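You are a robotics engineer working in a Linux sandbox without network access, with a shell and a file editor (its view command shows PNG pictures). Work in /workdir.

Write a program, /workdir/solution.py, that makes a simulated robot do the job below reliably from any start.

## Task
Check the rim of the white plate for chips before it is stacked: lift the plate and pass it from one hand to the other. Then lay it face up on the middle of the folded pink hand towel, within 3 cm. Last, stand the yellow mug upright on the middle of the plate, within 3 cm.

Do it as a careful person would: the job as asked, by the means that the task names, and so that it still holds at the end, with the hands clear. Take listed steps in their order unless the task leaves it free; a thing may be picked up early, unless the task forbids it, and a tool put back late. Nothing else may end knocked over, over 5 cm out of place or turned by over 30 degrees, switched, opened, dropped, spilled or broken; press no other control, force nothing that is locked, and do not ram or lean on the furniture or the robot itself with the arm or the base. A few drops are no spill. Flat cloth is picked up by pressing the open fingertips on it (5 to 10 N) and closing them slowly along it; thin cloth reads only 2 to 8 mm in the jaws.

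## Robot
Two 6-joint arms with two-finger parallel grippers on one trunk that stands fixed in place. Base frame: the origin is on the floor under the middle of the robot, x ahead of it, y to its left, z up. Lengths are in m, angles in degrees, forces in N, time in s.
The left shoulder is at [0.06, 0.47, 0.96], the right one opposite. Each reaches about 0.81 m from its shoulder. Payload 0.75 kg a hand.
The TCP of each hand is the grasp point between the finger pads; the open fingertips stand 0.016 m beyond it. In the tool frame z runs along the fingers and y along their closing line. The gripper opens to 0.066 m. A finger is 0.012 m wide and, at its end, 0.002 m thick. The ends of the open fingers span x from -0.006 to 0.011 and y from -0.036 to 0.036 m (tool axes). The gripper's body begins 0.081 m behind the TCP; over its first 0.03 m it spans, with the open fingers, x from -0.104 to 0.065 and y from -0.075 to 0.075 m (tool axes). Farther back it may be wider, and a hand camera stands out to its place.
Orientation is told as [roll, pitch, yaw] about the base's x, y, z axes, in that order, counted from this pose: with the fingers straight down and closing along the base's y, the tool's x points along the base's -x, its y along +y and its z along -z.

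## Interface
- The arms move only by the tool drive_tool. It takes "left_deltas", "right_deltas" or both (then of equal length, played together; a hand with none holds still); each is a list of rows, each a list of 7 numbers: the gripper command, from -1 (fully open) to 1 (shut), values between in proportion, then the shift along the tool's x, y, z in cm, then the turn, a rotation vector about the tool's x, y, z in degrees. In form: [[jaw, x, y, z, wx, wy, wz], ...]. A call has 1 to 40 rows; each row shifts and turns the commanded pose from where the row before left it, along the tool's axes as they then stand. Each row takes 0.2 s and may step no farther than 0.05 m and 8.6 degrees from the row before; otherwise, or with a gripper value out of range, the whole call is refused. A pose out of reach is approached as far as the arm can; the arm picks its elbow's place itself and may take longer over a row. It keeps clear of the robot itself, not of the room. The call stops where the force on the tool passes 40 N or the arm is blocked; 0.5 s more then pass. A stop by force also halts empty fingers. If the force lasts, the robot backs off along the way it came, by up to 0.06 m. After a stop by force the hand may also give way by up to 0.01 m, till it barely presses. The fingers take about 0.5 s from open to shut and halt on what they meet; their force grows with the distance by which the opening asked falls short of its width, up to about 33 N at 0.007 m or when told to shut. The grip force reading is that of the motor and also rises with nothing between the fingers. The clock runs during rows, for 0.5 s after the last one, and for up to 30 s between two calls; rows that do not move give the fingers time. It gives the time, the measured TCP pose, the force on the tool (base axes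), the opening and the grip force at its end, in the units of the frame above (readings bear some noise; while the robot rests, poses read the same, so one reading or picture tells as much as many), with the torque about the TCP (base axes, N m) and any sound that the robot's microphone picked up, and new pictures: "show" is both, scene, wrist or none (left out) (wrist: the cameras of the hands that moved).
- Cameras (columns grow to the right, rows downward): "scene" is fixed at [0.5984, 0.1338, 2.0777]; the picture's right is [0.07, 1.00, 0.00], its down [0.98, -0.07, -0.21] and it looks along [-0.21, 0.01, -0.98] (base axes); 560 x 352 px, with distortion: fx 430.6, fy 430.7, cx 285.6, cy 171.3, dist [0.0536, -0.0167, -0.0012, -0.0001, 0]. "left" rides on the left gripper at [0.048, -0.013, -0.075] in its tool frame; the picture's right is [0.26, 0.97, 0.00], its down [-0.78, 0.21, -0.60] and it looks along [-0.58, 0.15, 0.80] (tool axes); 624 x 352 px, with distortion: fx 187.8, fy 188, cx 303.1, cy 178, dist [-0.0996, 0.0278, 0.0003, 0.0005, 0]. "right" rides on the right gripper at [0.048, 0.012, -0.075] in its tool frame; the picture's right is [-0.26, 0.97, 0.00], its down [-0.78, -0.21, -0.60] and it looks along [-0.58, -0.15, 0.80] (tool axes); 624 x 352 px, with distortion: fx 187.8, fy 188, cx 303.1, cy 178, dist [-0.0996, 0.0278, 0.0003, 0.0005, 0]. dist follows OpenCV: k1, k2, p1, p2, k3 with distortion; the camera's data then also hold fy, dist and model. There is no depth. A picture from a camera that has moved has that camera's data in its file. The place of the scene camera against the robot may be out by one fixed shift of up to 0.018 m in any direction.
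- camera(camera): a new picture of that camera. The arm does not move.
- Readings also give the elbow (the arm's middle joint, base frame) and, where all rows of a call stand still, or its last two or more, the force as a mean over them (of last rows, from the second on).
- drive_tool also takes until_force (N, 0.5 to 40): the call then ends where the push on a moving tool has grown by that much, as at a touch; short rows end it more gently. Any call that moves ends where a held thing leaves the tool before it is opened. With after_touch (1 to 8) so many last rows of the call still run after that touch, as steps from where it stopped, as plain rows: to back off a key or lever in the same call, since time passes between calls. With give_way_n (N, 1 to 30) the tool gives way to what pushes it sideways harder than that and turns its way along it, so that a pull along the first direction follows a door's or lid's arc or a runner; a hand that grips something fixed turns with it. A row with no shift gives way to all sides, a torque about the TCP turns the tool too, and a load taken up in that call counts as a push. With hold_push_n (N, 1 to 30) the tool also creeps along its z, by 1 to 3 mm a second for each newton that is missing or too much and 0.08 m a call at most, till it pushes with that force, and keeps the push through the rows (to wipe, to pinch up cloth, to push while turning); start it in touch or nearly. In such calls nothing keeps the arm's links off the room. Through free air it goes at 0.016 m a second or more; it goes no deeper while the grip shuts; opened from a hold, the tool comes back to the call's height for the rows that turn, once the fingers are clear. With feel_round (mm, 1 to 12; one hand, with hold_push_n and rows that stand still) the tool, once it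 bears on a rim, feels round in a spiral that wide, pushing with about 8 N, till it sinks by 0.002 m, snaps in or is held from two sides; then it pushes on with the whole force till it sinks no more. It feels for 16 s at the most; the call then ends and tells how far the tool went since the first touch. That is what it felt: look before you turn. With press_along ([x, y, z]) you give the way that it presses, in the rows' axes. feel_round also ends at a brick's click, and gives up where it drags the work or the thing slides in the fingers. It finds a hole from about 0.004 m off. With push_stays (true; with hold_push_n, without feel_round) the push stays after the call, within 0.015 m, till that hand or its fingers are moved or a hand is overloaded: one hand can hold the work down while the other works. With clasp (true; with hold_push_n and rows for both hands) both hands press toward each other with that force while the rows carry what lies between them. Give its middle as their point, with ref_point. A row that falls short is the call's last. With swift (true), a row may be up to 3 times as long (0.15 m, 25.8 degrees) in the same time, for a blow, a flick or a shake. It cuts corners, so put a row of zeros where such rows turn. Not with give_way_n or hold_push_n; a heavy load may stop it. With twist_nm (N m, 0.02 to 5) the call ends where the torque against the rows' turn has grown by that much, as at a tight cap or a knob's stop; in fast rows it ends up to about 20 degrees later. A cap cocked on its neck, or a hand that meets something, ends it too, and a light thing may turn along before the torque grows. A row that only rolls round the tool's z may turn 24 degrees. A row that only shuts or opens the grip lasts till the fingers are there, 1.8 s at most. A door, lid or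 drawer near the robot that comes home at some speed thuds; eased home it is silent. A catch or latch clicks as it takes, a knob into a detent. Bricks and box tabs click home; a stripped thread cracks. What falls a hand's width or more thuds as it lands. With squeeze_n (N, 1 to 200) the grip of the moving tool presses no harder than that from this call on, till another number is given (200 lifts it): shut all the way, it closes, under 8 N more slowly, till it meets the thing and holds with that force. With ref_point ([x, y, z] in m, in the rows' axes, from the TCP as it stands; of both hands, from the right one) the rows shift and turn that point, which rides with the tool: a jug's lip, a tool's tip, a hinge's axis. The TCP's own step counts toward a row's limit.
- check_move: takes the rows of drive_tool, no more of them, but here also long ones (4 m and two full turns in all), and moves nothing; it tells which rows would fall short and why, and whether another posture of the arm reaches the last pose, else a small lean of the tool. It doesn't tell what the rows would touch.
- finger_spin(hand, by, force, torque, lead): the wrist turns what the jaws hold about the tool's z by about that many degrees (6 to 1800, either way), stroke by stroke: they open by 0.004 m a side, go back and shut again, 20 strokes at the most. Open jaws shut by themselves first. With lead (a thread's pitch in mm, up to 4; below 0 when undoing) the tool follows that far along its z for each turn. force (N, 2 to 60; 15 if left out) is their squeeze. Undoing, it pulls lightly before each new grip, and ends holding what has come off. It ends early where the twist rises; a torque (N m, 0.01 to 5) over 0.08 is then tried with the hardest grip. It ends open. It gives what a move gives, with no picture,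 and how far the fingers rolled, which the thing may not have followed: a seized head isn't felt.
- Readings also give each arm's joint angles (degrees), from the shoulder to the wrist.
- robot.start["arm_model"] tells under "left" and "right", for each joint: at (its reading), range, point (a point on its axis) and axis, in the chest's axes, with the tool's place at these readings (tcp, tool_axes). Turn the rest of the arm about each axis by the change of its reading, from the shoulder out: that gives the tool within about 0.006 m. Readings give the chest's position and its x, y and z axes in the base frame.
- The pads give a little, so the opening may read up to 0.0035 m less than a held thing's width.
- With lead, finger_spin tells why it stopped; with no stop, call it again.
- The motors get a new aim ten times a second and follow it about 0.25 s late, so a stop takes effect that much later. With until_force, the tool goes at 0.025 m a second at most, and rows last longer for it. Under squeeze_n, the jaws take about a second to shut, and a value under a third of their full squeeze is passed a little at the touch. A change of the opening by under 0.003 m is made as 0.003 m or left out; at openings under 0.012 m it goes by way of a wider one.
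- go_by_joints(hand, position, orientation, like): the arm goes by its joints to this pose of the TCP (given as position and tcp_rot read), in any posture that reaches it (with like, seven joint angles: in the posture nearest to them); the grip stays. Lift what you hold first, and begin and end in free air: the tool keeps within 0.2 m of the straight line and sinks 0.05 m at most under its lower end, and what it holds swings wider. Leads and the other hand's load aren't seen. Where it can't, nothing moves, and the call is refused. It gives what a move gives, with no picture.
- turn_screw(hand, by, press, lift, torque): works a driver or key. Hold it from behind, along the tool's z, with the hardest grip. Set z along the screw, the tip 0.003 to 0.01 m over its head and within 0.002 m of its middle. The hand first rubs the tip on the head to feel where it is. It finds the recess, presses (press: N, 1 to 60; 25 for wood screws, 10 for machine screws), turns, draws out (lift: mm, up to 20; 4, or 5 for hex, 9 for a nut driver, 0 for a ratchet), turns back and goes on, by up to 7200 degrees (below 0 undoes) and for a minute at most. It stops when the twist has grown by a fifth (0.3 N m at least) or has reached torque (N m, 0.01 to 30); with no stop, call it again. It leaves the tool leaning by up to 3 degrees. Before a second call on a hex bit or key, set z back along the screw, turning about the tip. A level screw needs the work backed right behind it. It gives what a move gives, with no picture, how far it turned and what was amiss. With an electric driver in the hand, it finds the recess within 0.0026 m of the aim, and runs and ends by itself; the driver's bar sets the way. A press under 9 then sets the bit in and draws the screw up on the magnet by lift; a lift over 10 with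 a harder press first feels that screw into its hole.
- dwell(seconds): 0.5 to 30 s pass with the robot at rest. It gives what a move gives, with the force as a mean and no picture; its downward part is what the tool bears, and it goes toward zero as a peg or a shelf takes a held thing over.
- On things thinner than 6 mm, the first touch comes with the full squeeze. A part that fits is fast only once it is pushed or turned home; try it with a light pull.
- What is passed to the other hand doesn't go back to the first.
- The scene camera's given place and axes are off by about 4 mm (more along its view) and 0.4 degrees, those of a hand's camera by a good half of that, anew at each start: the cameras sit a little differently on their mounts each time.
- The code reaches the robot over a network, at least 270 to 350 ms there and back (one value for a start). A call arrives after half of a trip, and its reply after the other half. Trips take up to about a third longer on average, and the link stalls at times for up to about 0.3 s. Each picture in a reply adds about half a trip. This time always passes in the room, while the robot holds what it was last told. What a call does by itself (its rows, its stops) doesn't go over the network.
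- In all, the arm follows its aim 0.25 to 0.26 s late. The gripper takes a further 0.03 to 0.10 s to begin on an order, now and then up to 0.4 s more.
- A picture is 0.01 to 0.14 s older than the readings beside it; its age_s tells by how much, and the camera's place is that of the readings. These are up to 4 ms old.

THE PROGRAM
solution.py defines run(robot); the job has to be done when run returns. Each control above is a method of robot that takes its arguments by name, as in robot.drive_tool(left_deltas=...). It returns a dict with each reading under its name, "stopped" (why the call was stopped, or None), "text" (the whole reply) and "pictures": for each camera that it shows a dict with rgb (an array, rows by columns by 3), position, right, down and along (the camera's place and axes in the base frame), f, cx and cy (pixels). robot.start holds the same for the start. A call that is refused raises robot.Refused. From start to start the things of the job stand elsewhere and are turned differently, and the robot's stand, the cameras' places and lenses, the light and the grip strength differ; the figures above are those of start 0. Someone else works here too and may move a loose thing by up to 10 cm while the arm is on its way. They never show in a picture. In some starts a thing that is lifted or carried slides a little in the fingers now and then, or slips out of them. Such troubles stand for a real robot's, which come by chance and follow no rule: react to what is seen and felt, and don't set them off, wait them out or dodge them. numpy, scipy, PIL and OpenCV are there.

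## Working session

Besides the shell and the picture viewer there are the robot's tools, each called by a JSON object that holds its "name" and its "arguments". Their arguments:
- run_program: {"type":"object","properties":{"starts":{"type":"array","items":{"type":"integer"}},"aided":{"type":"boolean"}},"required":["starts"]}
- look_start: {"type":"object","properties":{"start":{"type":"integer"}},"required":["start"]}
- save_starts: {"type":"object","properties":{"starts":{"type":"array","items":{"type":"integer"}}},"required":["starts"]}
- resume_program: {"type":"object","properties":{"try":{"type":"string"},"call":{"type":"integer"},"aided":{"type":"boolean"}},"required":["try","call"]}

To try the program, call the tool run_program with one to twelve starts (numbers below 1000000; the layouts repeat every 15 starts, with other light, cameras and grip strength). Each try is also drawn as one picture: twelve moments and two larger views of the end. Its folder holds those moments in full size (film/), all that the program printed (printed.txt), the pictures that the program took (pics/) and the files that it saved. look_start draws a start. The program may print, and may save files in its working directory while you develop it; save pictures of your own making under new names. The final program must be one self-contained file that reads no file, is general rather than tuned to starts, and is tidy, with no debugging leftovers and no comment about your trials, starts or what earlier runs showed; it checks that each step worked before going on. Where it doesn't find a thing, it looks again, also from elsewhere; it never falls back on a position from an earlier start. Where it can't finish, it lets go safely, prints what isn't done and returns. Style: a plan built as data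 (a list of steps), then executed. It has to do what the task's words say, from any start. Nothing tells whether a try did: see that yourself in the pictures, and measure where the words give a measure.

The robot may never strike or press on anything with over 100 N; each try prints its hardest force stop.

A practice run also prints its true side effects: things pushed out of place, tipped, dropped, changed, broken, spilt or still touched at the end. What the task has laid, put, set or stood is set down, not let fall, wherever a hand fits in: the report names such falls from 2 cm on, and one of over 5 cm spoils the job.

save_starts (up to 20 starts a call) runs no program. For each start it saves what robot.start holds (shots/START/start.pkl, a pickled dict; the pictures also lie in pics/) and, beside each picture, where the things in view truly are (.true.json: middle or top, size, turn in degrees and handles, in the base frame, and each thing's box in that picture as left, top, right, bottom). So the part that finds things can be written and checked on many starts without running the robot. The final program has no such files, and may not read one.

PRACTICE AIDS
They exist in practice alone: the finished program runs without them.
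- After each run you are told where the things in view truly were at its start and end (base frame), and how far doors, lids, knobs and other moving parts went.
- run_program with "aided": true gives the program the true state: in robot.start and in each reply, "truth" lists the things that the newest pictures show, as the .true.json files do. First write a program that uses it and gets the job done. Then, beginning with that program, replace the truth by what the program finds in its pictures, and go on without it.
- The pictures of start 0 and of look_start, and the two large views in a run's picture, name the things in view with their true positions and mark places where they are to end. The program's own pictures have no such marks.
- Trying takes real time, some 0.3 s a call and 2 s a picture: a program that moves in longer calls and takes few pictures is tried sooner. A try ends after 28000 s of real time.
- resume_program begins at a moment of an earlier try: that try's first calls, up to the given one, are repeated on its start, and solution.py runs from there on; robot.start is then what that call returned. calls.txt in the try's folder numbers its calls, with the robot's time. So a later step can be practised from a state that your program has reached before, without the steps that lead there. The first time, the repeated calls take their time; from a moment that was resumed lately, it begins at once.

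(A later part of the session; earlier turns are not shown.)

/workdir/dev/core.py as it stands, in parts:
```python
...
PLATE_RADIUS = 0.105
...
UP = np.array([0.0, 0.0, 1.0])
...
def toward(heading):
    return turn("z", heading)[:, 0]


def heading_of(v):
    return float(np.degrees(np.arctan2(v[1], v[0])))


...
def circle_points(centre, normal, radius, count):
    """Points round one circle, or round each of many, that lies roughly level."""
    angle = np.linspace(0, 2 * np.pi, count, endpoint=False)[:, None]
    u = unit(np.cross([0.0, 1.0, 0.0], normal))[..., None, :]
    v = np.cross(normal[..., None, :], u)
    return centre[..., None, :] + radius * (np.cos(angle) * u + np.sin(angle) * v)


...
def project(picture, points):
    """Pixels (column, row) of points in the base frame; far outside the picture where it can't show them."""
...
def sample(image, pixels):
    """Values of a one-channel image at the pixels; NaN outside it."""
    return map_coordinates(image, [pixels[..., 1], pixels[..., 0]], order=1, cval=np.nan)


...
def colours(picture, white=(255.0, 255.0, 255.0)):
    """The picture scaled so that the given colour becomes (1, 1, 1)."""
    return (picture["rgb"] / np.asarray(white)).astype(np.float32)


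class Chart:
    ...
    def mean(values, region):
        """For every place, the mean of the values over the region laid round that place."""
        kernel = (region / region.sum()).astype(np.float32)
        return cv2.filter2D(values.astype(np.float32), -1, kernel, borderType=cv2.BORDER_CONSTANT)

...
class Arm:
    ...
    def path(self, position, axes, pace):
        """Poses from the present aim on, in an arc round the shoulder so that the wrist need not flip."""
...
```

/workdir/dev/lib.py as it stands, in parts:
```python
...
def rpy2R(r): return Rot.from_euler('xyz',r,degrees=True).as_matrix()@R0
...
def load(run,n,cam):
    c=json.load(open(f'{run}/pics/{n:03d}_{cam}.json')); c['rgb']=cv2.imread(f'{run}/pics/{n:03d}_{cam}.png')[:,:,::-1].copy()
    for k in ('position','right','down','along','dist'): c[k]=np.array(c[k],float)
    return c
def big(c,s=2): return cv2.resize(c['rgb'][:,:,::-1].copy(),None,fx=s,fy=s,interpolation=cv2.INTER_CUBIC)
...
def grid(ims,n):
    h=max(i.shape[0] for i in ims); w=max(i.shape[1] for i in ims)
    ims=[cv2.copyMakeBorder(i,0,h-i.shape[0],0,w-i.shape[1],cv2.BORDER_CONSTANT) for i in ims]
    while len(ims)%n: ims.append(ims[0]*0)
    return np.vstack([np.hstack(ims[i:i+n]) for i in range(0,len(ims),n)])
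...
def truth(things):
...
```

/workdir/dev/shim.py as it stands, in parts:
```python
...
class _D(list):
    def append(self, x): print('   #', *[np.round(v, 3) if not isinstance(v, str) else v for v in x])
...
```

{"name": "run_program", "arguments": {"starts": [3,4,9], "aided": true}}

```text
start 3: the program ran to its end; ended at 130 s after 95 calls; force stops 0; side effects: none; picture: runs/008_start3/film.png
truly, at the start (base frame, m): plate middle [0.51, 0.32, 0.967], turned -90.0 degrees; folded hand towel middle [0.455, 0.055, 0.888], turned -172.0 degrees; mug middle [0.492, -0.306, 0.908], turned -90.0 degrees; thread spool middle [0.04, -0.655, 1.192], turned -90.0 degrees; thread spool middle [0.001, -0.655, 1.192], turned -90.0 degrees; grey thread drawer middle [0.02, -0.684, 1.187], slid to 0.0 (shut 0.0, open 0.117); thimbles drawer middle [0.02, -0.684, 1.103], slid to 0.0 (shut 0.0, open 0.117); white buttons drawer middle [0.02, -0.684, 1.271], slid to 0.0 (shut 0.0, open 0.117); mug middle [0.47, 0.581, 0.908], turned -90.0 degrees; curtain rings drawer middle [0.02, -0.684, 1.019], slid to 0.0 (shut 0.0, open 0.117); stud press lever middle [0.704, -0.62, 1.127], turned to -0.0 degrees (shut 0.0, open 28.0); chalk drawer middle [-0.08, -0.684, 1.103], slid to 0.0 (shut 0.0, open 0.117)
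truly, at the end (base frame, m): plate middle [0.441, 0.054, 0.918], turned -117.0 degrees; folded hand towel middle [0.456, 0.056, 0.883], turned -172.0 degrees; mug middle [0.455, 0.043, 0.959], turned -52.0 degrees; mug middle [0.47, 0.581, 0.908], turned -90.0 degrees; mug middle [0.51, 0.301, 0.908], turned -90.0 degrees; thread spool middle [0.04, -0.655, 1.192], turned -90.0 degrees; grey thread drawer middle [0.02, -0.684, 1.187], slid to 0.0 (shut 0.0, open 0.117); thread spool middle [0.001, -0.655, 1.192], turned -90.0 degrees; stud press lever middle [0.704, -0.62, 1.127], turned to -0.0 degrees (shut 0.0, open 28.0); curtain rings drawer middle [0.02, -0.684, 1.019], slid to 0.0 (shut 0.0, open 0.117); white buttons drawer middle [0.02, -0.684, 1.271], slid to 0.0 (shut 0.0, open 0.117); stud tray middle [0.67, -0.44, 0.866], turned -90.0 degrees; rolled socks middle [0.636, -0.27, 0.883]
truly, parts that move: grey thread drawer slides from 0 (shut) to 117 (open) mm: 0 at the start, 0 to 0 on the way, 0 at the end; thimbles drawer slides from 0 (shut) to 117 (open) mm: 0 at the start, 0 to 0 on the way, 0 at the end; white buttons drawer slides from 0 (shut) to 117 (open) mm: 0 at the start, 0 to 0 on the way, 0 at the end; curtain rings drawer slides from 0 (shut) to 117 (open) mm: 0 at the start, 0 to 0 on the way, 0 at the end; stud press lever turns from 0 (shut) to 28 (open) degrees: -0 at the start, -0 to -0 on the way, -0 at the end; chalk drawer slides from 0 (shut) to 117 (open) mm: 0 at the start, 0 to 0 on the way, 0 at the end; left bench drawer slides from 0 (shut) to 328 (open) mm: 0 at the start, 0 to 0 on the way, 0 at the end; battery tester contact arm turns from 0 (shut) to 95 (open) degrees: 95 at the start, 95 to 95 on the way, 95 at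 the end
dr r 98.1 [0.5087,-0.1944,0.9406] [3.4,-22.9,30.3] [-4,-4,0] 0.0396 0.1 [21,87,4,49,-3] 
74 dr r 99.2 [0.5073,-0.1952,0.9402] [3.4,-22.4,30.3] [-12,-8,-3] 0.0396 0.1 [21,87,4,50,-3] 
75 dr r 100.2 [0.5083,-0.1937,0.945] [3.4,-22.4,30.3] [-13,-8,-2] 0.0396 0.1 [21,86,4,50,-3] 
76 dr r 102.0 [0.5089,-0.1935,0.9469] [3.3,-22.4,30.4] [-12,-8,0] 0.0057 29.0 [21,86,4,51,-3] 
77 dr r 105.2 [0.5118,-0.1894,1.0387] [3.5,-19.9,30.3] [0,1,-11] 0.0054 29.0 [21,67,4,72,-1] 
STEP stand_mug
78 cam scene P[0.441,0.055,0.922]y-117.0t0 F[0.456,0.056,0.885]y-172.0t0 M[0.531,-0.237,0.999]y-87.0t2
   # plate 0.996 1.0
   # offset [10.694 -2.331 -0.   ]
   # strayed cm2 0.0
   # lean 15
79 dr r 110.5 [0.4197,0.0581,1.0568] [6.0,-36.4,52.6] [-18,-24,-12] 0.0054 29.0 [36,45,6,63,-1] 
80 cam right P[0.441,0.055,0.922]y-117.0t0 F[0.456,0.056,0.885]y-172.0t0 M[0.462,0.034,1.014]y-62.0t17
81 cam scene P[0.441,0.055,0.922]y-117.0t0 F[0.456,0.056,0.885]y-172.0t0 M[0.462,0.034,1.014]y-61.0t17
   # lean 11
82 dr r 113.6 [0.422,0.0628,1.018] [5.6,-33.0,53.0] [0,-1,2] 0.0054 29.3 [40,45,6,63,-2] 
83 dr r 114.7 [0.4222,0.0632,1.0142] [5.6,-33.1,53.0] [2,4,5] 0.0054 28.7 [40,45,6,62,-2] 
84 dr r 115.9 [0.4224,0.0636,1.0093] [5.6,-33.0,53.0] [3,4,4] 0.0054 28.9 [40,46,6,61,-2] 
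85 dr r 116.9 [0.4192,0.0671,1.0041] [5.7,-33.3,53.7] [11,16,8] 0.0057 29.0 [40,47,6,60,-2] 
86 dr r 118.0 [0.4188,0.0672,1.0031] [5.7,-33.4,53.6] [7,12,9] 0.0057 28.9 [39,48,6,60,-2] 
87 dr r 119.0 [0.4189,0.0678,1.0014] [5.7,-33.5,53.5] [6,12,9] 0.0057 28.7 [39,48,6,59,-2] 
88 dr r 120.1 [0.419,0.0681,0.9999] [5.7,-33.7,53.5] [7,12,10] 0.0057 28.9 [39,49,6,58,-2] 
89 cam right P[0.441,0.055,0.916]y-117.0t0 F[0.456,0.056,0.882]y-172.0t0 M[0.459,0.04,0.959]y-63.0t11
90 dr r 122.2 [0.421,0.0666,0.9957] [5.2,-33.7,53.6] [4,7,5] 0.012 0.3 [39,49,6,58,-2] 
91 dr r 124.0 [0.4215,0.065,0.9959] [5.3,-33.4,53.8] [-9,-12,-2] 0.03 0.0 [39,49,6,58,-2] 
92 dr r 126.4 [0.4163,0.0548,1.0475] [6.4,-39.1,52.9] [17,24,7] 0.03 0.1 [32,54,7,55,-3] 
93 go r 128.5 [0.3364,-0.4688,1.1434] [0.3,-4.0,0.5] [13,0,7] 0.03 0.0 [-16,91,0,101,0] 
STEP inspect
94 cam scene P[0.441,0.054,0.918]y-117.0t0 F[0.456,0.056,0.883]y-172.0t0 M[0.455,0.043,0.959]y-52.0t0
   # plate 0.706 1.0
   # offset [11.596 -3.253 -0.   ]
   # strayed cm2 0.0
95 cam scene P[0.441,0.054,0.918]y-117.0t0 F[0.456,0.056,0.883]y-172.0t0 M[0.455,0.043,0.959]y-52.0t0
   # mug 0.644 0.883
   # mug 0.506 0.733
plate 1.2 cm from the towel's middle, mug 0.7 cm from the plate's middle

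start 4: the program ran to its end; ended at 141 s after 100 calls; force stops 0; side effects: none; picture: runs/008_start4/film.png
truly, at the start (base frame, m): plate middle [0.46, 0.22, 0.967], turned -90.0 degrees; folded hand towel middle [0.396, -0.128, 0.888], turned 84.0 degrees; mug middle [0.51, -0.53, 0.908], turned -90.0 degrees; mug middle [0.46, 0.201, 0.908], turned -90.0 degrees
truly, at the end (base frame, m): plate middle [0.402, -0.124, 0.919], turned -115.0 degrees; folded hand towel middle [0.401, -0.123, 0.884], turned 84.0 degrees; mug middle [0.387, -0.133, 0.96], turned -42.0 degrees; mug middle [0.42, 0.481, 0.908], turned -90.0 degrees; rolled socks middle [0.585, -0.37, 0.883]; mug middle [0.46, 0.201, 0.908], turned -90.0 degrees; press stud middle [0.59, -0.508, 0.866], turned -90.0 degrees; press stud middle [0.597, -0.54, 0.866], turned -90.0 degrees; press stud middle [0.59, -0.572, 0.866], turned -90.0 degrees; press stud middle [0.612, -0.564, 0.866], turned -90.0 degrees; stud tray middle [0.62, -0.54, 0.866], turned -90.0 degrees; press stud middle [0.626, -0.529, 0.866], turned -90.0 degrees; press stud middle [0.626, -0.547, 0.866], turned -90.0 degrees; press stud middle [0.64, -0.493, 0.866], turned -90.0 degrees; press stud middle [0.627, -0.58, 0.866], turned -90.0 degrees; press stud middle [0.649, -0.512, 0.866], turned -90.0 degrees
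truly, parts that move: left bench drawer slides from 0 (shut) to 328 (open) mm: 0 at the start, 0 to 0 on the way, 0 at the end; battery tester contact arm turns from 0 (shut) to 95 (open) degrees: 95 at the start, 95 to 95 on the way, 95 at the end; battery tester test button slides from 0 (shut) to 2 (open) mm: -0 at the start, -0 to -0 on the way, -0 at the end; middle bench drawer slides from 0 (shut) to 328 (open) mm: 0 at the start, 0 to 0 on the way, 0 at the end
9]y-39.0t2
77 cam scene P[0.402,-0.125,0.923]y-115.0t0 F[0.401,-0.123,0.886]y84.0t0 M[0.389,-0.127,1.009]y-39.0t2
   # lean 0
78 dr r 115.0 [0.3466,-0.0862,1.0127] [-1.7,-10.8,53.5] [4,4,3] 0.0052 21.4 [16,78,-2,75,1] 
79 dr r 116.0 [0.3463,-0.0867,1.0088] [-1.7,-10.7,53.5] [2,3,4] 0.0052 22.1 [16,78,-2,74,1] 
80 dr r 117.1 [0.3466,-0.0864,1.0052] [-1.6,-10.9,53.5] [2,3,3] 0.0052 22.2 [17,79,-2,74,1] 
81 dr r 118.1 [0.3461,-0.0856,1.0023] [-1.6,-11.1,53.5] [3,4,8] 0.0052 22.3 [17,80,-2,73,1] 
82 dr r 119.2 [0.3458,-0.085,0.9994] [-1.6,-11.3,53.5] [3,6,7] 0.0053 22.3 [17,80,-2,72,1] 
83 dr r 120.2 [0.3455,-0.0846,0.9962] [-1.6,-11.5,53.5] [4,4,9] 0.0053 21.8 [17,81,-2,71,1] 
84 dr r 121.3 [0.3457,-0.0846,0.9937] [-1.7,-11.6,53.5] [1,6,10] 0.0053 22.2 [17,81,-2,71,1] 
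85 dr r 122.4 [0.3464,-0.0838,0.9915] [-1.7,-11.8,53.6] [-1,1,13] 0.0054 21.6 [17,82,-2,70,1] 
86 dr r 123.5 [0.3469,-0.0834,0.9896] [-1.7,-12.0,53.6] [1,3,14] 0.0053 21.7 [17,82,-2,69,1] 
87 dr r 124.5 [0.3467,-0.0833,0.986] [-1.7,-12.0,53.5] [2,4,10] 0.0054 21.7 [17,82,-2,69,1] 
88 dr r 125.6 [0.3469,-0.0835,0.9826] [-1.7,-12.2,53.5] [2,4,13] 0.0056 21.9 [17,83,-2,68,1] 
89 dr r 126.7 [0.3466,-0.0838,0.9796] [-1.7,-12.2,53.6] [4,8,16] 0.0054 21.9 [17,84,-2,67,1] 
90 dr r 127.7 [0.347,-0.0837,0.9775] [-1.7,-12.5,53.5] [3,7,20] 0.0055 22.5 [17,84,-2,66,1] 
91 dr r 128.8 [0.3472,-0.0833,0.9761] [-1.7,-12.8,53.5] [2,6,20] 0.0055 21.8 [17,85,-2,66,1] 
92 dr r 129.8 [0.3468,-0.0839,0.9748] [-1.7,-13.2,53.6] [3,8,22] 0.0056 22.1 [16,85,-2,65,1] 
93 cam right P[0.402,-0.124,0.911]y-115.0t0 F[0.401,-0.123,0.88]y84.0t0 M[0.39,-0.125,0.952]y-39.0t0
94 dr r 132.0 [0.3474,-0.0865,0.9608] [-1.7,-11.5,53.6] [2,2,6] 0.0116 0.2 [18,86,-2,65,1] 
95 dr r 133.7 [0.347,-0.0875,0.9578] [-1.8,-11.4,53.7] [3,3,6] 0.0298 0.1 [18,87,-2,64,1] 
96 dr r 136.1 [0.3392,-0.0963,1.0173] [-2.9,-17.2,53.9] [2,4,-5] 0.0296 0.0 [10,87,-3,66,2] 
97 dr r 137.4 [0.3387,-0.0945,1.048] [-2.9,-17.1,53.9] [0,0,-7] 0.0296 0.1 [10,82,-3,72,2] 
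98 go r 139.5 [0.3352,-0.4697,1.1439] [-0.2,-4.0,0.0] [11,1,7] 0.0296 0.0 [-16,91,0,101,0] 
STEP inspect
99 cam scene P[0.402,-0.124,0.919]y-115.0t0 F[0.401,-0.123,0.884]y84.0t0 M[0.387,-0.133,0.96]y-42.0t0
   # plate 0.552 0.967
   # offset [-8.419 -1.171 -0.   ]
   # strayed cm2 0.0
100 cam scene P[0.402,-0.124,0.919]y-115.0t0 F[0.401,-0.123,0.884]y84.0t0 M[0.387,-0.133,0.96]y-42.0t0
   # mug 0.799 0.958
   # mug 0.47 0.742
plate 0.9 cm from the towel's middle, mug 3.2 cm from the plate's middle

start 9: the program ran to its end; ended at 159 s after 118 calls; force stops 0; side effects: none; picture: runs/008_start9/film.png
truly, at the start (base frame, m): plate middle [0.56, 0.32, 0.967], turned -90.0 degrees; folded hand towel middle [0.522, -0.04, 0.888], turned -41.0 degrees; mug middle [0.486, -0.39, 0.908], turned -90.0 degrees; mug middle [0.52, 0.581, 0.908], turned -90.0 degrees
truly, at the end (base frame, m): plate middle [0.507, -0.046, 0.917], turned -123.0 degrees; folded hand towel middle [0.521, -0.04, 0.883], turned -41.0 degrees; mug middle [0.515, -0.059, 0.958], turned -72.0 degrees; mug middle [0.56, 0.301, 0.908], turned -90.0 degrees
truly, parts that move: left bench drawer slides from 0 (shut) to 328 (open) mm: 0 at the start, 0 to 0 on the way, 0 at the end; battery tester contact arm turns from 0 (shut) to 95 (open) degrees: 95 at the start, 95 to 95 on the way, 95 at the end; middle bench drawer slides from 0 (shut) to 328 (open) mm: 0 at the start, 0 to 0 on the way, 0 at the end; battery tester test button slides from 0 (shut) to 2 (open) mm: -0 at the start, -0 to -0 on the way, -0 at the end; thimbles drawer slides from 0 (shut) to 117 (open) mm: 0 at the start, 0 to 0 on the way, 0 at the end; grey thread drawer slides from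 0 (shut) to 117 (open) mm: 0 at the start, 0 to 0 on the way, 0 at the end; curtain rings drawer slides from 0 (shut) to 117 (open) mm: 0 at the start, 0 to 0 on the way, 0 at the end; chalk drawer slides from 0 (shut) to 117 (open) mm: 0 at the start, 0 to 0 on the way, 0 at the end
[0.521,-0.04,0.883]y-41.0t0 M[0.515,-0.059,0.958]y-72.0t0
   # mug 0.503 0.725
   # mug 0.237 0.525
97 go l 134.9 [0.3065,0.3566,1.1456] [-0.1,-3.9,-24.6] [2,0,1] 0.0655 0.0 [-17,92,0,102,0] 
98 go r 136.4 [0.31,-0.3548,1.1433] [0.0,-3.5,24.6] [12,5,10] 0.0295 0.0 [-16,91,0,102,0] 
99 cam scene P[0.507,-0.046,0.917]y-123.0t0 F[0.521,-0.04,0.883]y-41.0t0 M[0.515,-0.059,0.958]y-72.0t0
   # mug 0.505 0.733
   # mug 0.235 0.533
100 go l 138.7 [0.2361,0.2629,1.1457] [-0.1,-4.0,-49.7] [5,-6,8] 0.0655 0.0 [-17,91,0,102,0] 
101 go r 140.3 [0.2382,-0.2601,1.1431] [0.0,-3.5,49.5] [9,10,8] 0.0295 0.1 [-16,91,0,102,0] 
102 cam scene P[0.507,-0.046,0.917]y-123.0t0 F[0.521,-0.04,0.883]y-41.0t0 M[0.515,-0.059,0.958]y-72.0t0
   # mug 0.506 0.742
   # mug 0.238 0.508
103 go l 143.1 [0.331,0.4682,1.1452] [0.1,-3.9,-0.3] [-1,-1,-2] 0.0655 0.1 [-17,92,0,102,0] 
104 go r 145.0 [0.3321,-0.4683,1.1438] [0.0,-3.7,0.6] [6,0,5] 0.0295 0.1 [-17,92,0,102,0] 
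105 cam left P[0.507,-0.046,0.917]y-123.0t0 F[0.521,-0.04,0.883]y-41.0t0 M[0.515,-0.059,0.958]y-72.0t0
   # mug 0.153 0.417
106 cam right P[0.507,-0.046,0.917]y-123.0t0 F[0.521,-0.04,0.883]y-41.0t0 M[0.515,-0.059,0.958]y-72.0t0
   # mug 0.151 0.542
107 go l 147.9 [0.3066,0.3568,1.1456] [-0.1,-4.0,-24.5] [2,-1,0] 0.0655 0.1 [-17,92,0,102,0] 
108 go r 149.4 [0.3076,-0.3567,1.1436] [0.0,-3.5,24.5] [2,0,-3] 0.0295 0.0 [-17,92,0,102,0] 
109 cam left P[0.507,-0.046,0.917]y-123.0t0 F[0.521,-0.04,0.883]y-41.0t0 M[0.515,-0.059,0.958]y-72.0t0
   # mug 0.17 0.292
110 cam right P[0.507,-0.046,0.917]y-123.0t0 F[0.521,-0.04,0.883]y-41.0t0 M[0.515,-0.059,0.958]y-72.0t0
   # mug 0.127 0.317
111 go l 152.2 [0.2358,0.2627,1.1458] [0.0,-4.1,-49.6] [0,0,-1] 0.0655 0.1 [-17,91,0,102,0] 
112 go r 153.8 [0.2378,-0.2608,1.1432] [0.0,-3.6,49.5] [7,9,6] 0.0295 0.1 [-16,91,0,102,0] 
113 cam left P[0.507,-0.046,0.917]y-123.0t0 F[0.521,-0.04,0.883]y-41.0t0 M[0.515,-0.059,0.958]y-72.0t0
   # mug 0.184 0.192
114 cam right P[0.507,-0.046,0.917]y-123.0t0 F[0.521,-0.04,0.883]y-41.0t0 M[0.515,-0.059,0.958]y-72.0t0
   # mug 0.247 0.275
TROUBLE the mug is not to be seen
115 dw r 157.0 [0.2367,-0.2601,1.1431] [0.0,-3.6,49.9] [6,7,4] 0.0295 0.2 [-16,91,0,102,0] 
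116 cam scene P[0.507,-0.046,0.917]y-123.0t0 F[0.521,-0.04,0.883]y-41.0t0 M[0.515,-0.059,0.958]y-72.0t0
117 cam left P[0.507,-0.046,0.917]y-123.0t0 F[0.521,-0.04,0.883]y-41.0t0 M[0.515,-0.059,0.958]y-72.0t0
118 cam right P[0.507,-0.046,0.917]y-123.0t0 F[0.521,-0.04,0.883]y-41.0t0 M[0.515,-0.059,0.958]y-72.0t0
```

```bash
cd /workdir; sed -n '/STEP lift_plate/,/STEP stand_mug/p' runs/008_start3/printed.txt | cut -c1-200
```

```text
STEP lift_plate
4 cam scene P[0.51,0.32,0.967]y-90.0t0 F[0.455,0.055,0.888]y-172.0t0 M[0.492,-0.306,0.908]y-90.0t0
   # plate 0.989 0.983
5 go l 6.0 [0.3688,0.3657,1.0481] [-75.4,-0.1,71.2] [12,-3,3] 0.066 0.1 [-37,154,-2,-12,92] 
6 cam scene P[0.51,0.32,0.967]y-90.0t0 F[0.455,0.055,0.888]y-172.0t0 M[0.492,-0.306,0.908]y-90.0t0
   # plate 0.985 0.983
7 cam left P[0.51,0.32,0.967]y-90.0t0 F[0.455,0.055,0.888]y-172.0t0 M[0.492,-0.306,0.908]y-90.0t0
   # spot [ 1.145 32.462 -9.294] [ 1.604 -0.707] 0.917
8 dr l 9.0 [0.3781,0.3853,0.9806] [-75.0,-0.2,74.7] [1,-2,9] 0.066 0.1 [-22,162,-2,-34,91] 
9 cam left P[0.51,0.32,0.967]y-90.0t0 F[0.455,0.055,0.888]y-172.0t0 M[0.492,-0.306,0.908]y-90.0t0
   # spot [1.973 0.247 1.07 ] [ 1.583 -2.206] 0.725
10 dr l 11.7 [0.4257,0.3711,0.9583] [-73.8,-1.6,74.7] [-11,1,6] 0.066 0.1 [-7,154,1,-41,88] 
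11 dr l 12.8 [0.4304,0.3702,0.9613] [-74.0,-1.7,74.7] [-9,2,-2] 0.066 0.0 [-7,153,1,-40,88] 
12 cam left P[0.51,0.32,0.967]y-90.0t0 F[0.455,0.055,0.888]y-172.0t0 M[0.492,-0.306,0.908]y-90.0t0
   # spot [ 2.556 -0.591  1.389] [ 1.446 -2.448] 0.633
13 dr l 14.4 [0.4311,0.3703,0.9617] [-74.2,-1.8,74.8] [-4,2,8] 0.066 0.1 [-7,153,1,-40,88] 
14 dr l 15.5 [0.4313,0.3705,0.9617] [-74.2,-1.7,74.9] [-7,4,0] 0.066 0.2 [-7,153,1,-40,88] 
15 dr l 16.5 [0.4323,0.3698,0.9614] [-73.8,-1.7,74.8] [-8,3,-4] 0.066 0.0 [-7,152,1,-40,88] 
16 dr l 17.5 [0.4327,0.37,0.96] [-73.3,-1.8,74.9] [-4,3,-10] 0.066 0.1 [-7,152,1,-39,87] 
17 cam left P[0.51,0.32,0.967]y-90.0t0 F[0.455,0.055,0.888]y-172.0t0 M[0.492,-0.306,0.908]y-90.0t0
   # spot [0.133 0.004 0.324] [ 1.446 -2.362] 0.625
   # miss [ 0.049 -4.612 -0.789]
18 dr l 20.0 [0.4338,0.3696,0.9631] [-73.7,-1.3,75.2] [-4,3,0] 0.0036 28.9 [-7,152,2,-39,88] 
19 dr l 23.2 [0.4369,0.3681,1.036] [-74.0,-1.7,74.6] [2,0,-17] 0.0036 29.2 [-20,145,1,-19,87] 
STEP pass_plate
20 go r 26.4 [0.3627,-0.1026,1.1479] [76.3,-0.4,-39.4] [2,-2,6] 0.066 0.0 [-13,117,20,0,69] 
21 dr l 31.0 [0.4038,0.1023,1.0446] [-75.7,-1.7,43.3] [-10,11,-5] 0.0036 29.5 [0,124,3,-19,86] 
22 cam scene P[0.445,0.015,1.048]y-121.0t4 F[0.455,0.055,0.888]y-172.0t0 M[0.492,-0.306,0.908]y-90.0t0
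   # plate 0.919 0.958
23 go r 33.2 [0.3541,-0.1112,1.1142] [74.9,0.4,-39.8] [9,11,2] 0.066 0.1 [-14,123,7,-4,83] 
24 cam scene P[0.445,0.015,1.049]y-121.0t4 F[0.455,0.055,0.888]y-172.0t0 M[0.492,-0.306,0.908]y-90.0t0
   # plate 0.917 0.967
25 cam right P[0.445,0.015,1.049]y-121.0t4 F[0.455,0.055,0.888]y-172.0t0 M[0.492,-0.306,0.908]y-90.0t0
   # spot [-0.014  3.455 14.385] [-1.629 -2.154] 0.808
26 dr r 36.2 [0.3576,-0.1045,1.0642] [79.2,0.3,-39.3] [2,0,6] 0.066 0.1 [-7,130,0,-22,90] 
27 cam right P[0.445,0.014,1.049]y-121.0t4 F[0.455,0.055,0.888]y-172.0t0 M[0.492,-0.306,0.908]y-90.0t0
   # spot [ 5.668 -3.883  0.178] [-1.817 -2.322] 0.708
28 dr r 38.9 [0.3945,-0.0665,1.0442] [78.8,0.2,-39.5] [-9,-8,2] 0.066 0.1 [4,121,-1,-24,91] 
29 dr r 39.9 [0.3983,-0.0641,1.0502] [79.1,0.2,-39.5] [-9,-8,-2] 0.066 0.1 [4,119,-2,-23,92] 
30 cam right P[0.445,0.014,1.05]y-121.0t4 F[0.455,0.055,0.888]y-172.0t0 M[0.492,-0.306,0.908]y-90.0t0
   # spot [-4.399 -0.992  1.34 ] [-1.476 -2.021] 0.567
31 dr r 41.6 [0.3955,-0.0647,1.0451] [78.4,0.2,-39.6] [6,4,2] 0.066 0.2 [4,120,0,-23,90] 
32 dr r 42.6 [0.3945,-0.0658,1.041] [77.3,0.2,-39.7] [9,10,-5] 0.066 0.1 [4,120,0,-22,90] 
33 dr r 43.8 [0.3923,-0.0676,1.0475] [76.7,0.2,-39.6] [0,2,-11] 0.066 0.1 [3,120,0,-20,90] 
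34 dr r 44.9 [0.3927,-0.0664,1.0531] [76.7,0.2,-39.7] [2,0,-11] 0.066 0.1 [3,119,0,-18,90] 
35 cam right P[0.445,0.013,1.05]y-121.0t4 F[0.455,0.055,0.888]y-172.0t0 M[0.492,-0.306,0.908]y-90.0t0
   # spot [-0.24   0.171 -0.367] [-1.417 -1.972] 0.6
   # miss [-0.118  0.744  0.636]
36 dr r 47.3 [0.3928,-0.0664,1.0542] [76.6,0.8,-39.7] [1,3,-4] 0.0036 29.0 [2,119,0,-18,91] 
37 dr l 50.0 [0.4044,0.0999,1.0438] [-75.5,-1.3,43.3] [0,2,-2] 0.0657 0.0 [0,123,3,-19,86] 
38 dr l 51.8 [0.3624,0.1465,1.0638] [-76.2,-1.7,43.1] [11,-10,-2] 0.0657 0.0 [-13,134,2,-17,86] 
39 go l 55.1 [0.3335,0.4683,1.1394] [-0.1,-3.0,-0.5] [1,0,-9] 0.0657 0.0 [-16,92,0,101,0] 
40 dr r 56.6 [0.3923,-0.0661,1.0554] [76.6,0.4,-39.8] [2,2,-1] 0.0036 29.0 [2,119,1,-18,90] 
STEP lay_plate
41 cam scene P[0.445,0.014,1.049]y-121.0t4 F[0.455,0.055,0.888]y-172.0t0 M[0.492,-0.306,0.908]y-90.0t0
   # mug 0.828 0.85
   # handle 0.795 265
   # swing 0 0.091
42 dr r 58.6 [0.4002,-0.0304,1.0625] [77.1,0.2,-37.7] [-8,-12,-4] 0.0036 29.8 [7,111,-1,-16,91] 
43 cam scene P[0.45,0.051,1.057]y-119.0t5 F[0.455,0.055,0.888]y-172.0t0 M[0.492,-0.306,0.908]y-90.0t0
   # plate 0.908 0.975
   # offset [-1.152  5.041 -0.   ]
   # strayed cm2 0.0
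44 dr r 62.1 [0.4008,-0.0209,0.983] [77.9,0.4,-37.8] [2,1,4] 0.0036 28.9 [18,115,2,-30,89] 
45 cam scene P[0.448,0.062,0.978]y-119.0t4 F[0.455,0.055,0.888]y-172.0t0 M[0.492,-0.306,0.908]y-90.0t0
   # plate 0.949 0.975
   # offset [ 0.581 -6.16  -0.   ]
   # strayed cm2 0.0
46 dr r 64.6 [0.4008,-0.0231,0.9536] [77.9,0.2,-37.6] [1,2,4] 0.0036 28.7 [21,116,0,-36,90] 
47 dr r 65.6 [0.4009,-0.0231,0.9485] [78.0,0.2,-37.6] [0,2,4] 0.0036 28.8 [22,116,0,-37,90] 
48 dr r 66.6 [0.401,-0.023,0.9456] [78.0,0.2,-37.6] [1,2,5] 0.0036 29.2 [23,116,0,-37,90] 
49 dr r 67.6 [0.4012,-0.0231,0.9404] [77.7,0.2,-37.6] [-1,0,4] 0.0036 28.8 [23,116,0,-38,90] 
50 dr r 68.7 [0.4015,-0.0234,0.9374] [78.0,0.2,-37.6] [1,4,4] 0.0036 29.0 [24,117,0,-38,90] 
51 dr r 69.7 [0.4014,-0.0235,0.9355] [78.1,0.3,-37.6] [1,1,5] 0.0036 28.9 [24,117,0,-39,90] 
52 dr r 70.7 [0.4016,-0.0234,0.9342] [78.5,0.5,-37.7] [0,0,6] 0.0036 28.7 [25,117,0,-40,90] 
53 dr r 71.8 [0.4021,-0.0231,0.9326] [78.9,0.8,-37.8] [-2,-1,7] 0.0036 29.0 [25,117,0,-41,90] 
54 dr r 73.4 [0.4024,-0.0232,0.9323] [79.0,0.3,-37.8] [-3,-4,4] 0.0156 0.0 [25,117,0,-41,90] 
55 dr r 76.0 [0.3767,-0.0574,0.9278] [76.8,0.5,-37.8] [8,11,-9] 0.0156 0.1 [20,126,0,-43,90] 
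56 dr r 77.6 [0.3729,-0.0623,0.9613] [77.4,0.5,-37.8] [7,11,-11] 0.0156 0.1 [14,127,0,-38,90] 
57 dr r 79.5 [0.3731,-0.0615,1.0442] [76.7,0.4,-37.9] [0,2,-10] 0.0156 0.0 [2,122,1,-21,89] 
58 cam scene P[0.441,0.055,0.922]y-117.0t0 F[0.456,0.056,0.885]y-172.0t0 M[0.492,-0.306,0.908]y-90.0t0
   # plate 0.996 1.0
   # offset [10.675 -2.305 -0.   ]
   # strayed cm2 0.0
STEP lift_mug
59 cam scene P[0.441,0.055,0.922]y-117.0t0 F[0.456,0.056,0.885]y-172.0t0 M[0.492,-0.306,0.908]y-90.0t0
   # mug 0.857 0.958
60 go r 83.6 [0.4833,-0.2671,1.0549] [0.1,-25.5,25.1] [-12,-4,-6] 0.0156 0.1 [5,89,0,61,0] 
61 dr r 85.0 [0.4841,-0.2676,1.0104] [0.1,-25.5,25.1] [1,1,6] 0.0396 0.1 [6,96,0,53,0] 
62 cam scene P[0.441,0.055,0.922]y-117.0t0 F[0.456,0.056,0.885]y-172.0t0 M[0.53,-0.255,0.908]y-82.0t0
   # mug 0.703 0.942
63 go r 87.1 [0.5177,-0.2227,1.0539] [0.1,-25.3,28.2] [-14,-8,-7] 0.0396 0.0 [15,75,0,65,0] 
64 dr r 88.5 [0.5179,-0.2208,1.0096] [0.1,-25.6,28.4] [1,0,6] 0.0396 0.1 [16,83,0,56,0] 
65 cam scene P[0.441,0.055,0.922]y-117.0t0 F[0.456,0.056,0.885]y-172.0t0 M[0.537,-0.244,0.908]y-81.0t0
   # mug 0.406 0.683
66 go r 90.4 [0.5253,-0.2104,1.0534] [0.1,-25.4,29.1] [-16,-10,-6] 0.0396 0.1 [18,71,0,66,0] 
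67 dr r 91.8 [0.5252,-0.2102,1.0076] [0.1,-25.7,29.2] [2,1,6] 0.0396 0.1 [18,80,0,57,0] 
68 cam scene P[0.441,0.055,0.922]y-117.0t0 F[0.456,0.056,0.885]y-172.0t0 M[0.537,-0.244,0.908]y-81.0t0
   # mug 0.323 0.592
69 cam right P[0.441,0.055,0.922]y-117.0t0 F[0.456,0.056,0.885]y-172.0t0 M[0.537,-0.244,0.908]y-81.0t0
   # spotmug [ 0.53  -0.224  0.958] [ 3.431 -1.999] 0.867
   # handle 0.935 280
70 dr r 94.6 [0.5134,-0.1959,0.9908] [3.8,-23.8,29.6] [0,0,4] 0.0396 0.1 [19,81,5,56,-2] 
71 cam right P[0.441,0.055,0.922]y-117.0t0 F[0.456,0.056,0.885]y-172.0t0 M[0.537,-0.244,0.908]y-81.0t0
   # spotmug [ 0.529 -0.225  0.957] [ 3.61 -1.36] 0.75
   # handle 0.909 280
72 dr r 97.1 [0.5098,-0.1956,0.9411] [3.4,-23.1,30.1] [2,1,5] 0.0396 0.0 [21,87,4,49,-3] 
73 dr r 98.1 [0.5087,-0.1944,0.9406] [3.4,-22.9,30.3] [-4,-4,0] 0.0396 0.1 [21,87,4,49,-3] 
74 dr r 99.2 [0.5073,-0.1952,0.9402] [3.4,-22.4,30.3] [-12,-8,-3] 0.0396 0.1 [21,87,4,50,-3] 
75 dr r 100.2 [0.5083,-0.1937,0.945] [3.4,-22.4,30.3] [-13,-8,-2] 0.0396 0.1 [21,86,4,50,-3] 
76 dr r 102.0 [0.5089,-0.1935,0.9469] [3.3,-22.4,30.4] [-12,-8,0] 0.0057 29.0 [21,86,4,51,-3] 
77 dr r 105.2 [0.5118,-0.1894,1.0387] [3.5,-19.9,30.3] [0,1,-11] 0.0054 29.0 [21,67,4,72,-1] 
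STEP stand_mug
```

```bash
cd /workdir; sed -n '/STEP lay_plate/,/STEP stand_mug/p' runs/008_start4/printed.txt | cut -c1-200; sed -n '/STEP stand_mug/,/STEP inspect/p' runs/008_start9/printed.txt | cut -c1-200; cd dev; cat > /tmp/v.py <<'EOF'
import sys; sys.path.insert(0,'/workdir/dev')
from lib import *
ims=[]
for run in ['008_start3','008_start4','008_start9']:
    L=pickle.load(open(f'/workdir/runs/{run}/log.pkl','rb'))
    P=[r['pictures']['right'] for n,name,kw,r in L if name=='camera' and kw['camera']=='right' and n<96]
    ims+= [big(P[-2],1),big(P[-1],1)]
cv2.imwrite('/tmp/a.png',grid(ims,2))
EOF
python /tmp/v.py
```

```text
STEP lay_plate
45 cam scene P[0.459,0.022,1.026]y-104.0t5 F[0.396,-0.128,0.888]y84.0t0 M[0.51,-0.53,0.908]y-90.0t0
   # mug 0.966 0.833
   # handle 0.8 270
   # swing 0 0.204
46 dr r 64.9 [0.3422,-0.1917,1.0547] [76.9,1.5,-45.9] [9,11,-8] 0.0048 21.8 [-21,143,0,-20,91] 
47 cam scene P[0.42,-0.136,1.033]y-113.0t7 F[0.396,-0.128,0.888]y84.0t0 M[0.51,-0.53,0.908]y-90.0t0
   # plate 0.901 0.917
   # offset [-27.025   9.488  -0.   ]
   # strayed cm2 0.0
48 dr r 68.3 [0.3161,-0.184,0.9892] [78.2,1.4,-46.0] [3,0,5] 0.0048 22.1 [-11,152,12,-40,84] 
49 cam scene P[0.396,-0.128,0.968]y-113.0t5 F[0.396,-0.128,0.888]y84.0t0 M[0.51,-0.53,0.908]y-90.0t0
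   # plate 0.915 0.942
   # offset [-2.69  2.52 -0.  ]
   # strayed cm2 0.0
50 dr r 70.8 [0.3163,-0.1808,0.9566] [78.2,1.2,-46.2] [2,1,6] 0.0048 21.6 [-2,154,11,-50,86] 
51 dr r 71.9 [0.3161,-0.18,0.9528] [78.1,1.2,-46.0] [0,1,5] 0.0047 21.8 [-1,154,11,-51,86] 
52 dr r 73.0 [0.3163,-0.1793,0.9507] [78.4,1.2,-46.0] [1,2,7] 0.0046 22.0 [0,154,11,-53,86] 
53 dr r 74.0 [0.3165,-0.1795,0.9464] [78.4,1.2,-45.9] [0,3,7] 0.0043 21.8 [1,154,10,-54,87] 
54 dr r 75.1 [0.3164,-0.1795,0.9434] [78.5,1.1,-45.9] [1,3,6] 0.0041 22.5 [2,154,10,-55,87] 
55 dr r 76.1 [0.3163,-0.1794,0.9402] [78.6,1.0,-45.8] [1,2,8] 0.0038 22.3 [3,154,10,-56,87] 
56 dr r 77.2 [0.3168,-0.1793,0.9388] [79.0,1.0,-45.9] [-1,-2,8] 0.0038 22.2 [4,154,10,-57,87] 
57 dr r 78.2 [0.3168,-0.1787,0.9363] [79.3,1.1,-45.8] [-2,0,8] 0.0038 22.2 [5,154,10,-59,88] 
58 dr r 79.3 [0.3168,-0.1787,0.9345] [79.3,1.2,-45.9] [3,1,9] 0.0038 21.9 [6,154,10,-59,88] 
59 dr r 81.0 [0.3166,-0.179,0.9353] [79.5,1.0,-46.0] [0,-2,5] 0.0152 0.0 [6,154,10,-59,87] 
60 dr r 83.6 [0.2865,-0.208,0.9369] [78.1,1.2,-46.1] [6,6,-12] 0.0158 0.0 [-1,162,13,-59,87] 
61 dr r 85.3 [0.2812,-0.2147,0.9691] [78.2,1.1,-46.0] [5,7,-10] 0.0158 0.0 [-14,162,15,-48,83] 
62 dr r 87.1 [0.2787,-0.2144,1.0583] [77.7,0.8,-46.1] [0,3,-8] 0.0158 0.0 [-35,152,40,-19,55] 
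63 cam scene P[0.402,-0.125,0.923]y-115.0t0 F[0.401,-0.123,0.886]y84.0t0 M[0.51,-0.53,0.908]y-90.0t0
   # plate 0.996 0.983
   # offset [-7.283 -0.83  -0.   ]
   # strayed cm2 0.0
STEP lift_mug
64 cam scene P[0.402,-0.125,0.923]y-115.0t0 F[0.401,-0.123,0.886]y84.0t0 M[0.51,-0.53,0.908]y-90.0t0
   # mug 0.97 0.775
65 go r 91.7 [0.4747,-0.4632,1.0553] [0.2,-11.2,0.8] [-14,1,-8] 0.0158 0.0 [3,88,0,78,0] 
66 dr r 93.1 [0.4745,-0.465,1.0106] [0.2,-11.8,0.9] [2,1,5] 0.0398 0.0 [4,96,0,69,0] 
67 cam scene P[0.402,-0.125,0.923]y-115.0t0 F[0.401,-0.123,0.886]y84.0t0 M[0.51,-0.53,0.908]y-90.0t0
   # mug 0.463 0.633
68 cam right P[0.402,-0.125,0.923]y-115.0t0 F[0.401,-0.123,0.886]y84.0t0 M[0.51,-0.53,0.908]y-90.0t0
   # spotmug [ 0.511 -0.509  0.965] [ 1.689 -0.159] 0.758
   # handle 0.689 275
69 dr r 96.1 [0.5086,-0.4699,0.9934] [0.2,-9.5,-0.2] [-14,1,-5] 0.0398 0.1 [12,88,0,71,0] 
70 cam right P[0.402,-0.125,0.923]y-115.0t0 F[0.401,-0.123,0.886]y84.0t0 M[0.51,-0.53,0.908]y-90.0t0
   # spotmug [ 0.512 -0.51   0.963] [0.037 1.619] 0.767
   # handle 0.396 270
71 dr r 99.0 [0.512,-0.4743,0.9462] [-1.3,-11.3,-0.3] [2,0,7] 0.0398 0.1 [14,95,-2,60,1] 
72 dr r 100.8 [0.5119,-0.4751,0.9449] [-1.9,-11.3,0.0] [2,-1,6] 0.0052 21.8 [14,95,-2,60,1] 
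73 dr r 104.3 [0.5144,-0.4738,1.0441] [-1.9,-8.6,-0.4] [1,0,-10] 0.005 21.8 [13,77,-2,82,1] 
STEP stand_mug
STEP stand_mug
73 cam scene P[0.507,-0.046,0.922]y-123.0t0 F[0.521,-0.04,0.885]y-41.0t0 M[0.488,-0.389,1.01]y-85.0t4
   # plate 0.996 0.9
   # offset [17.804  6.825 -0.   ]
   # strayed cm2 0.0
   # lean 9
74 dr r 107.8 [0.4815,-0.014,1.0513] [1.1,-31.7,46.6] [-22,-23,-15] 0.0045 32.6 [35,46,1,68,0] 
75 cam right P[0.507,-0.046,0.922]y-123.0t0 F[0.521,-0.04,0.885]y-41.0t0 M[0.527,-0.054,1.018]y-57.0t10
76 cam scene P[0.507,-0.046,0.922]y-123.0t0 F[0.521,-0.04,0.885]y-41.0t0 M[0.527,-0.054,1.018]y-57.0t10
   # lean 5
77 dr r 110.8 [0.4863,-0.0094,1.0141] [0.9,-28.1,46.6] [-9,-10,-4] 0.0045 33.2 [39,44,1,69,0] 
78 dr r 111.8 [0.4863,-0.0096,1.0073] [0.9,-27.8,46.5] [7,6,6] 0.0045 33.1 [39,45,1,68,0] 
79 dr r 112.9 [0.4867,-0.0089,1.0051] [0.9,-27.9,46.5] [6,7,5] 0.0045 32.7 [39,45,1,67,0] 
80 dr r 113.9 [0.4867,-0.0085,0.9986] [0.9,-27.8,46.5] [13,14,11] 0.0047 32.7 [39,47,1,66,0] 
81 dr r 114.9 [0.4866,-0.0077,0.9963] [0.9,-28.0,46.5] [9,11,16] 0.0043 32.9 [39,47,1,65,0] 
82 dr r 116.0 [0.4854,-0.0065,0.9932] [1.1,-28.2,46.7] [13,15,10] 0.0043 32.7 [39,48,1,64,0] 
83 dr r 117.0 [0.485,-0.0061,0.991] [1.1,-28.4,46.7] [11,12,9] 0.0043 33.6 [39,49,1,64,0] 
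84 dr r 118.0 [0.4855,-0.006,0.9894] [1.0,-28.5,46.7] [13,15,11] 0.0043 32.5 [39,50,1,63,0] 
85 dr r 119.1 [0.4851,-0.0054,0.9881] [1.1,-28.8,46.6] [11,15,14] 0.0043 32.3 [39,50,1,62,0] 
86 cam right P[0.507,-0.046,0.913]y-123.0t0 F[0.521,-0.04,0.88]y-41.0t0 M[0.527,-0.048,0.957]y-57.0t7
87 dr r 121.7 [0.4868,-0.0081,0.9838] [0.7,-28.4,46.8] [7,8,6] 0.0115 0.0 [39,51,1,62,0] 
88 dr r 123.4 [0.4863,-0.0086,0.983] [0.7,-28.2,46.8] [-5,-6,0] 0.0295 0.0 [39,51,1,62,0] 
89 dr r 125.8 [0.4781,-0.0171,1.035] [0.7,-34.0,46.9] [17,20,4] 0.0295 0.1 [31,56,1,59,0] 
90 dr r 126.9 [0.4781,-0.0179,1.0352] [0.8,-33.9,46.8] [7,10,-3] 0.0295 0.0 [31,56,1,59,0] 
91 go r 128.8 [0.3367,-0.4694,1.1439] [0.0,-3.8,0.2] [13,1,9] 0.0295 0.0 [-16,91,0,102,0] 
STEP inspect
```

View /tmp/a.png

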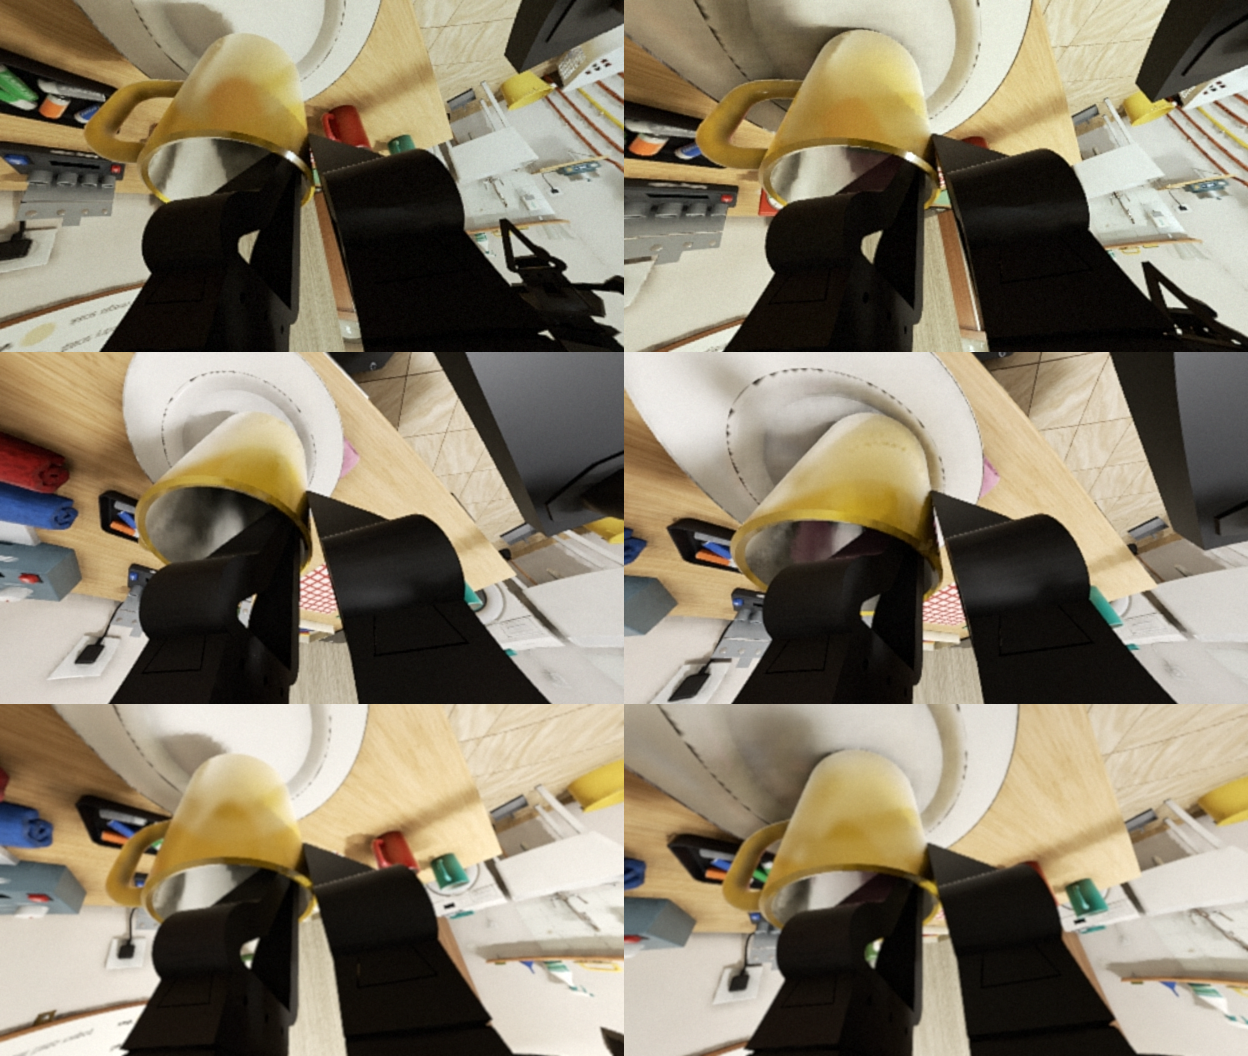

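```bash
cd /workdir/dev; cat > /tmp/v.py <<'EOF'
import sys; sys.path.insert(0,'/workdir/dev')
from lib import *
import core; from core import *
core.DBG=[]
ims=[]
for run in ['008_start3','008_start4','008_start9']:
    L=pickle.load(open(f'/workdir/runs/{run}/log.pkl','rb'))
    P=[(n,r) for n,name,kw,r in L if name=='camera' and kw['camera']=='right' and n<96]
    n,r=P[-2]; c=r['pictures']['right']; T=truth(r['truth']); last=L[n-2][3]
    rgb=colours(c); mask=(rgb.max(-1)<.2)&(np.arange(352)[:,None]>130)
    R=rpy2R(last['right_tcp_rot']); h=heading_of(R[:,2]); p=np.array(last['right_position'])
    m=np.zeros((352,624),np.uint8); cv2.fillConvexPoly(m,np.array([[135,170],[200,40],[290,40],[315,200],[150,210]]),1); mask|=m>0
    plate=p-.037*toward(h+90); plate[2]=.935
    print(run,h)
    for up in (0,.04):
      for b in (0,.05,.1,.15):
        row=[]
        for l in (0,.05,.1,.15,.2):
            uv=project(c,circle_points(plate+b*toward(h)+l*toward(h+90)-up*UP,UP,PLATE_RADIUS,120))
            row.append(round(float(np.mean(sample(mask.astype(np.float32),uv)<.5)),2))
        print(up,b,row)
    ims.append(big(L[n][3]['pictures']['scene'],1))
    S=[r['pictures']['scene'] for n,name,kw,r in L if name=='camera' and kw['camera']=='scene']; ims.append(big(S[-1],1))
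cv2.imwrite('/tmp/a.png',grid(ims,2))
EOF
python /tmp/v.py
```

```text
008_start3 62.643862321229754
0 0 [0.31, 0.31, 0.31, 0.38, 0.3]
0 0.05 [0.42, 0.38, 0.39, 0.52, 0.45]
0 0.1 [0.51, 0.48, 0.51, 0.67, 0.59]
0 0.15 [0.44, 0.57, 0.76, 0.88, 0.75]
0.04 0 [0.28, 0.26, 0.29, 0.32, 0.23]
0.04 0.05 [0.38, 0.35, 0.37, 0.47, 0.4]
0.04 0.1 [0.49, 0.42, 0.47, 0.6, 0.53]
0.04 0.15 [0.42, 0.61, 0.65, 0.77, 0.68]
008_start4 44.04988754456983
0 0 [0.37, 0.33, 0.34, 0.63, 0.57]
0 0.05 [0.51, 0.48, 0.42, 0.58, 0.59]
0 0.1 [0.28, 0.37, 0.42, 0.58, 0.66]
0 0.15 [0.22, 0.33, 0.42, 0.53, 0.54]
0.04 0 [0.38, 0.39, 0.47, 0.63, 0.61]
0.04 0.05 [0.46, 0.47, 0.47, 0.71, 0.82]
0.04 0.1 [0.26, 0.43, 0.52, 0.65, 0.72]
0.04 0.15 [0.26, 0.38, 0.39, 0.52, 0.57]
008_start9 48.692683634790356
0 0 [0.34, 0.33, 0.35, 0.45, 0.4]
0 0.05 [0.45, 0.42, 0.45, 0.59, 0.53]
0 0.1 [0.47, 0.61, 0.61, 0.78, 0.69]
0 0.15 [0.44, 0.54, 0.74, 1.0, 1.0]
0.04 0 [0.31, 0.29, 0.34, 0.4, 0.36]
0.04 0.05 [0.41, 0.38, 0.43, 0.55, 0.5]
0.04 0.1 [0.54, 0.52, 0.55, 0.72, 0.65]
0.04 0.15 [0.43, 0.58, 0.77, 1.0, 0.88]
```

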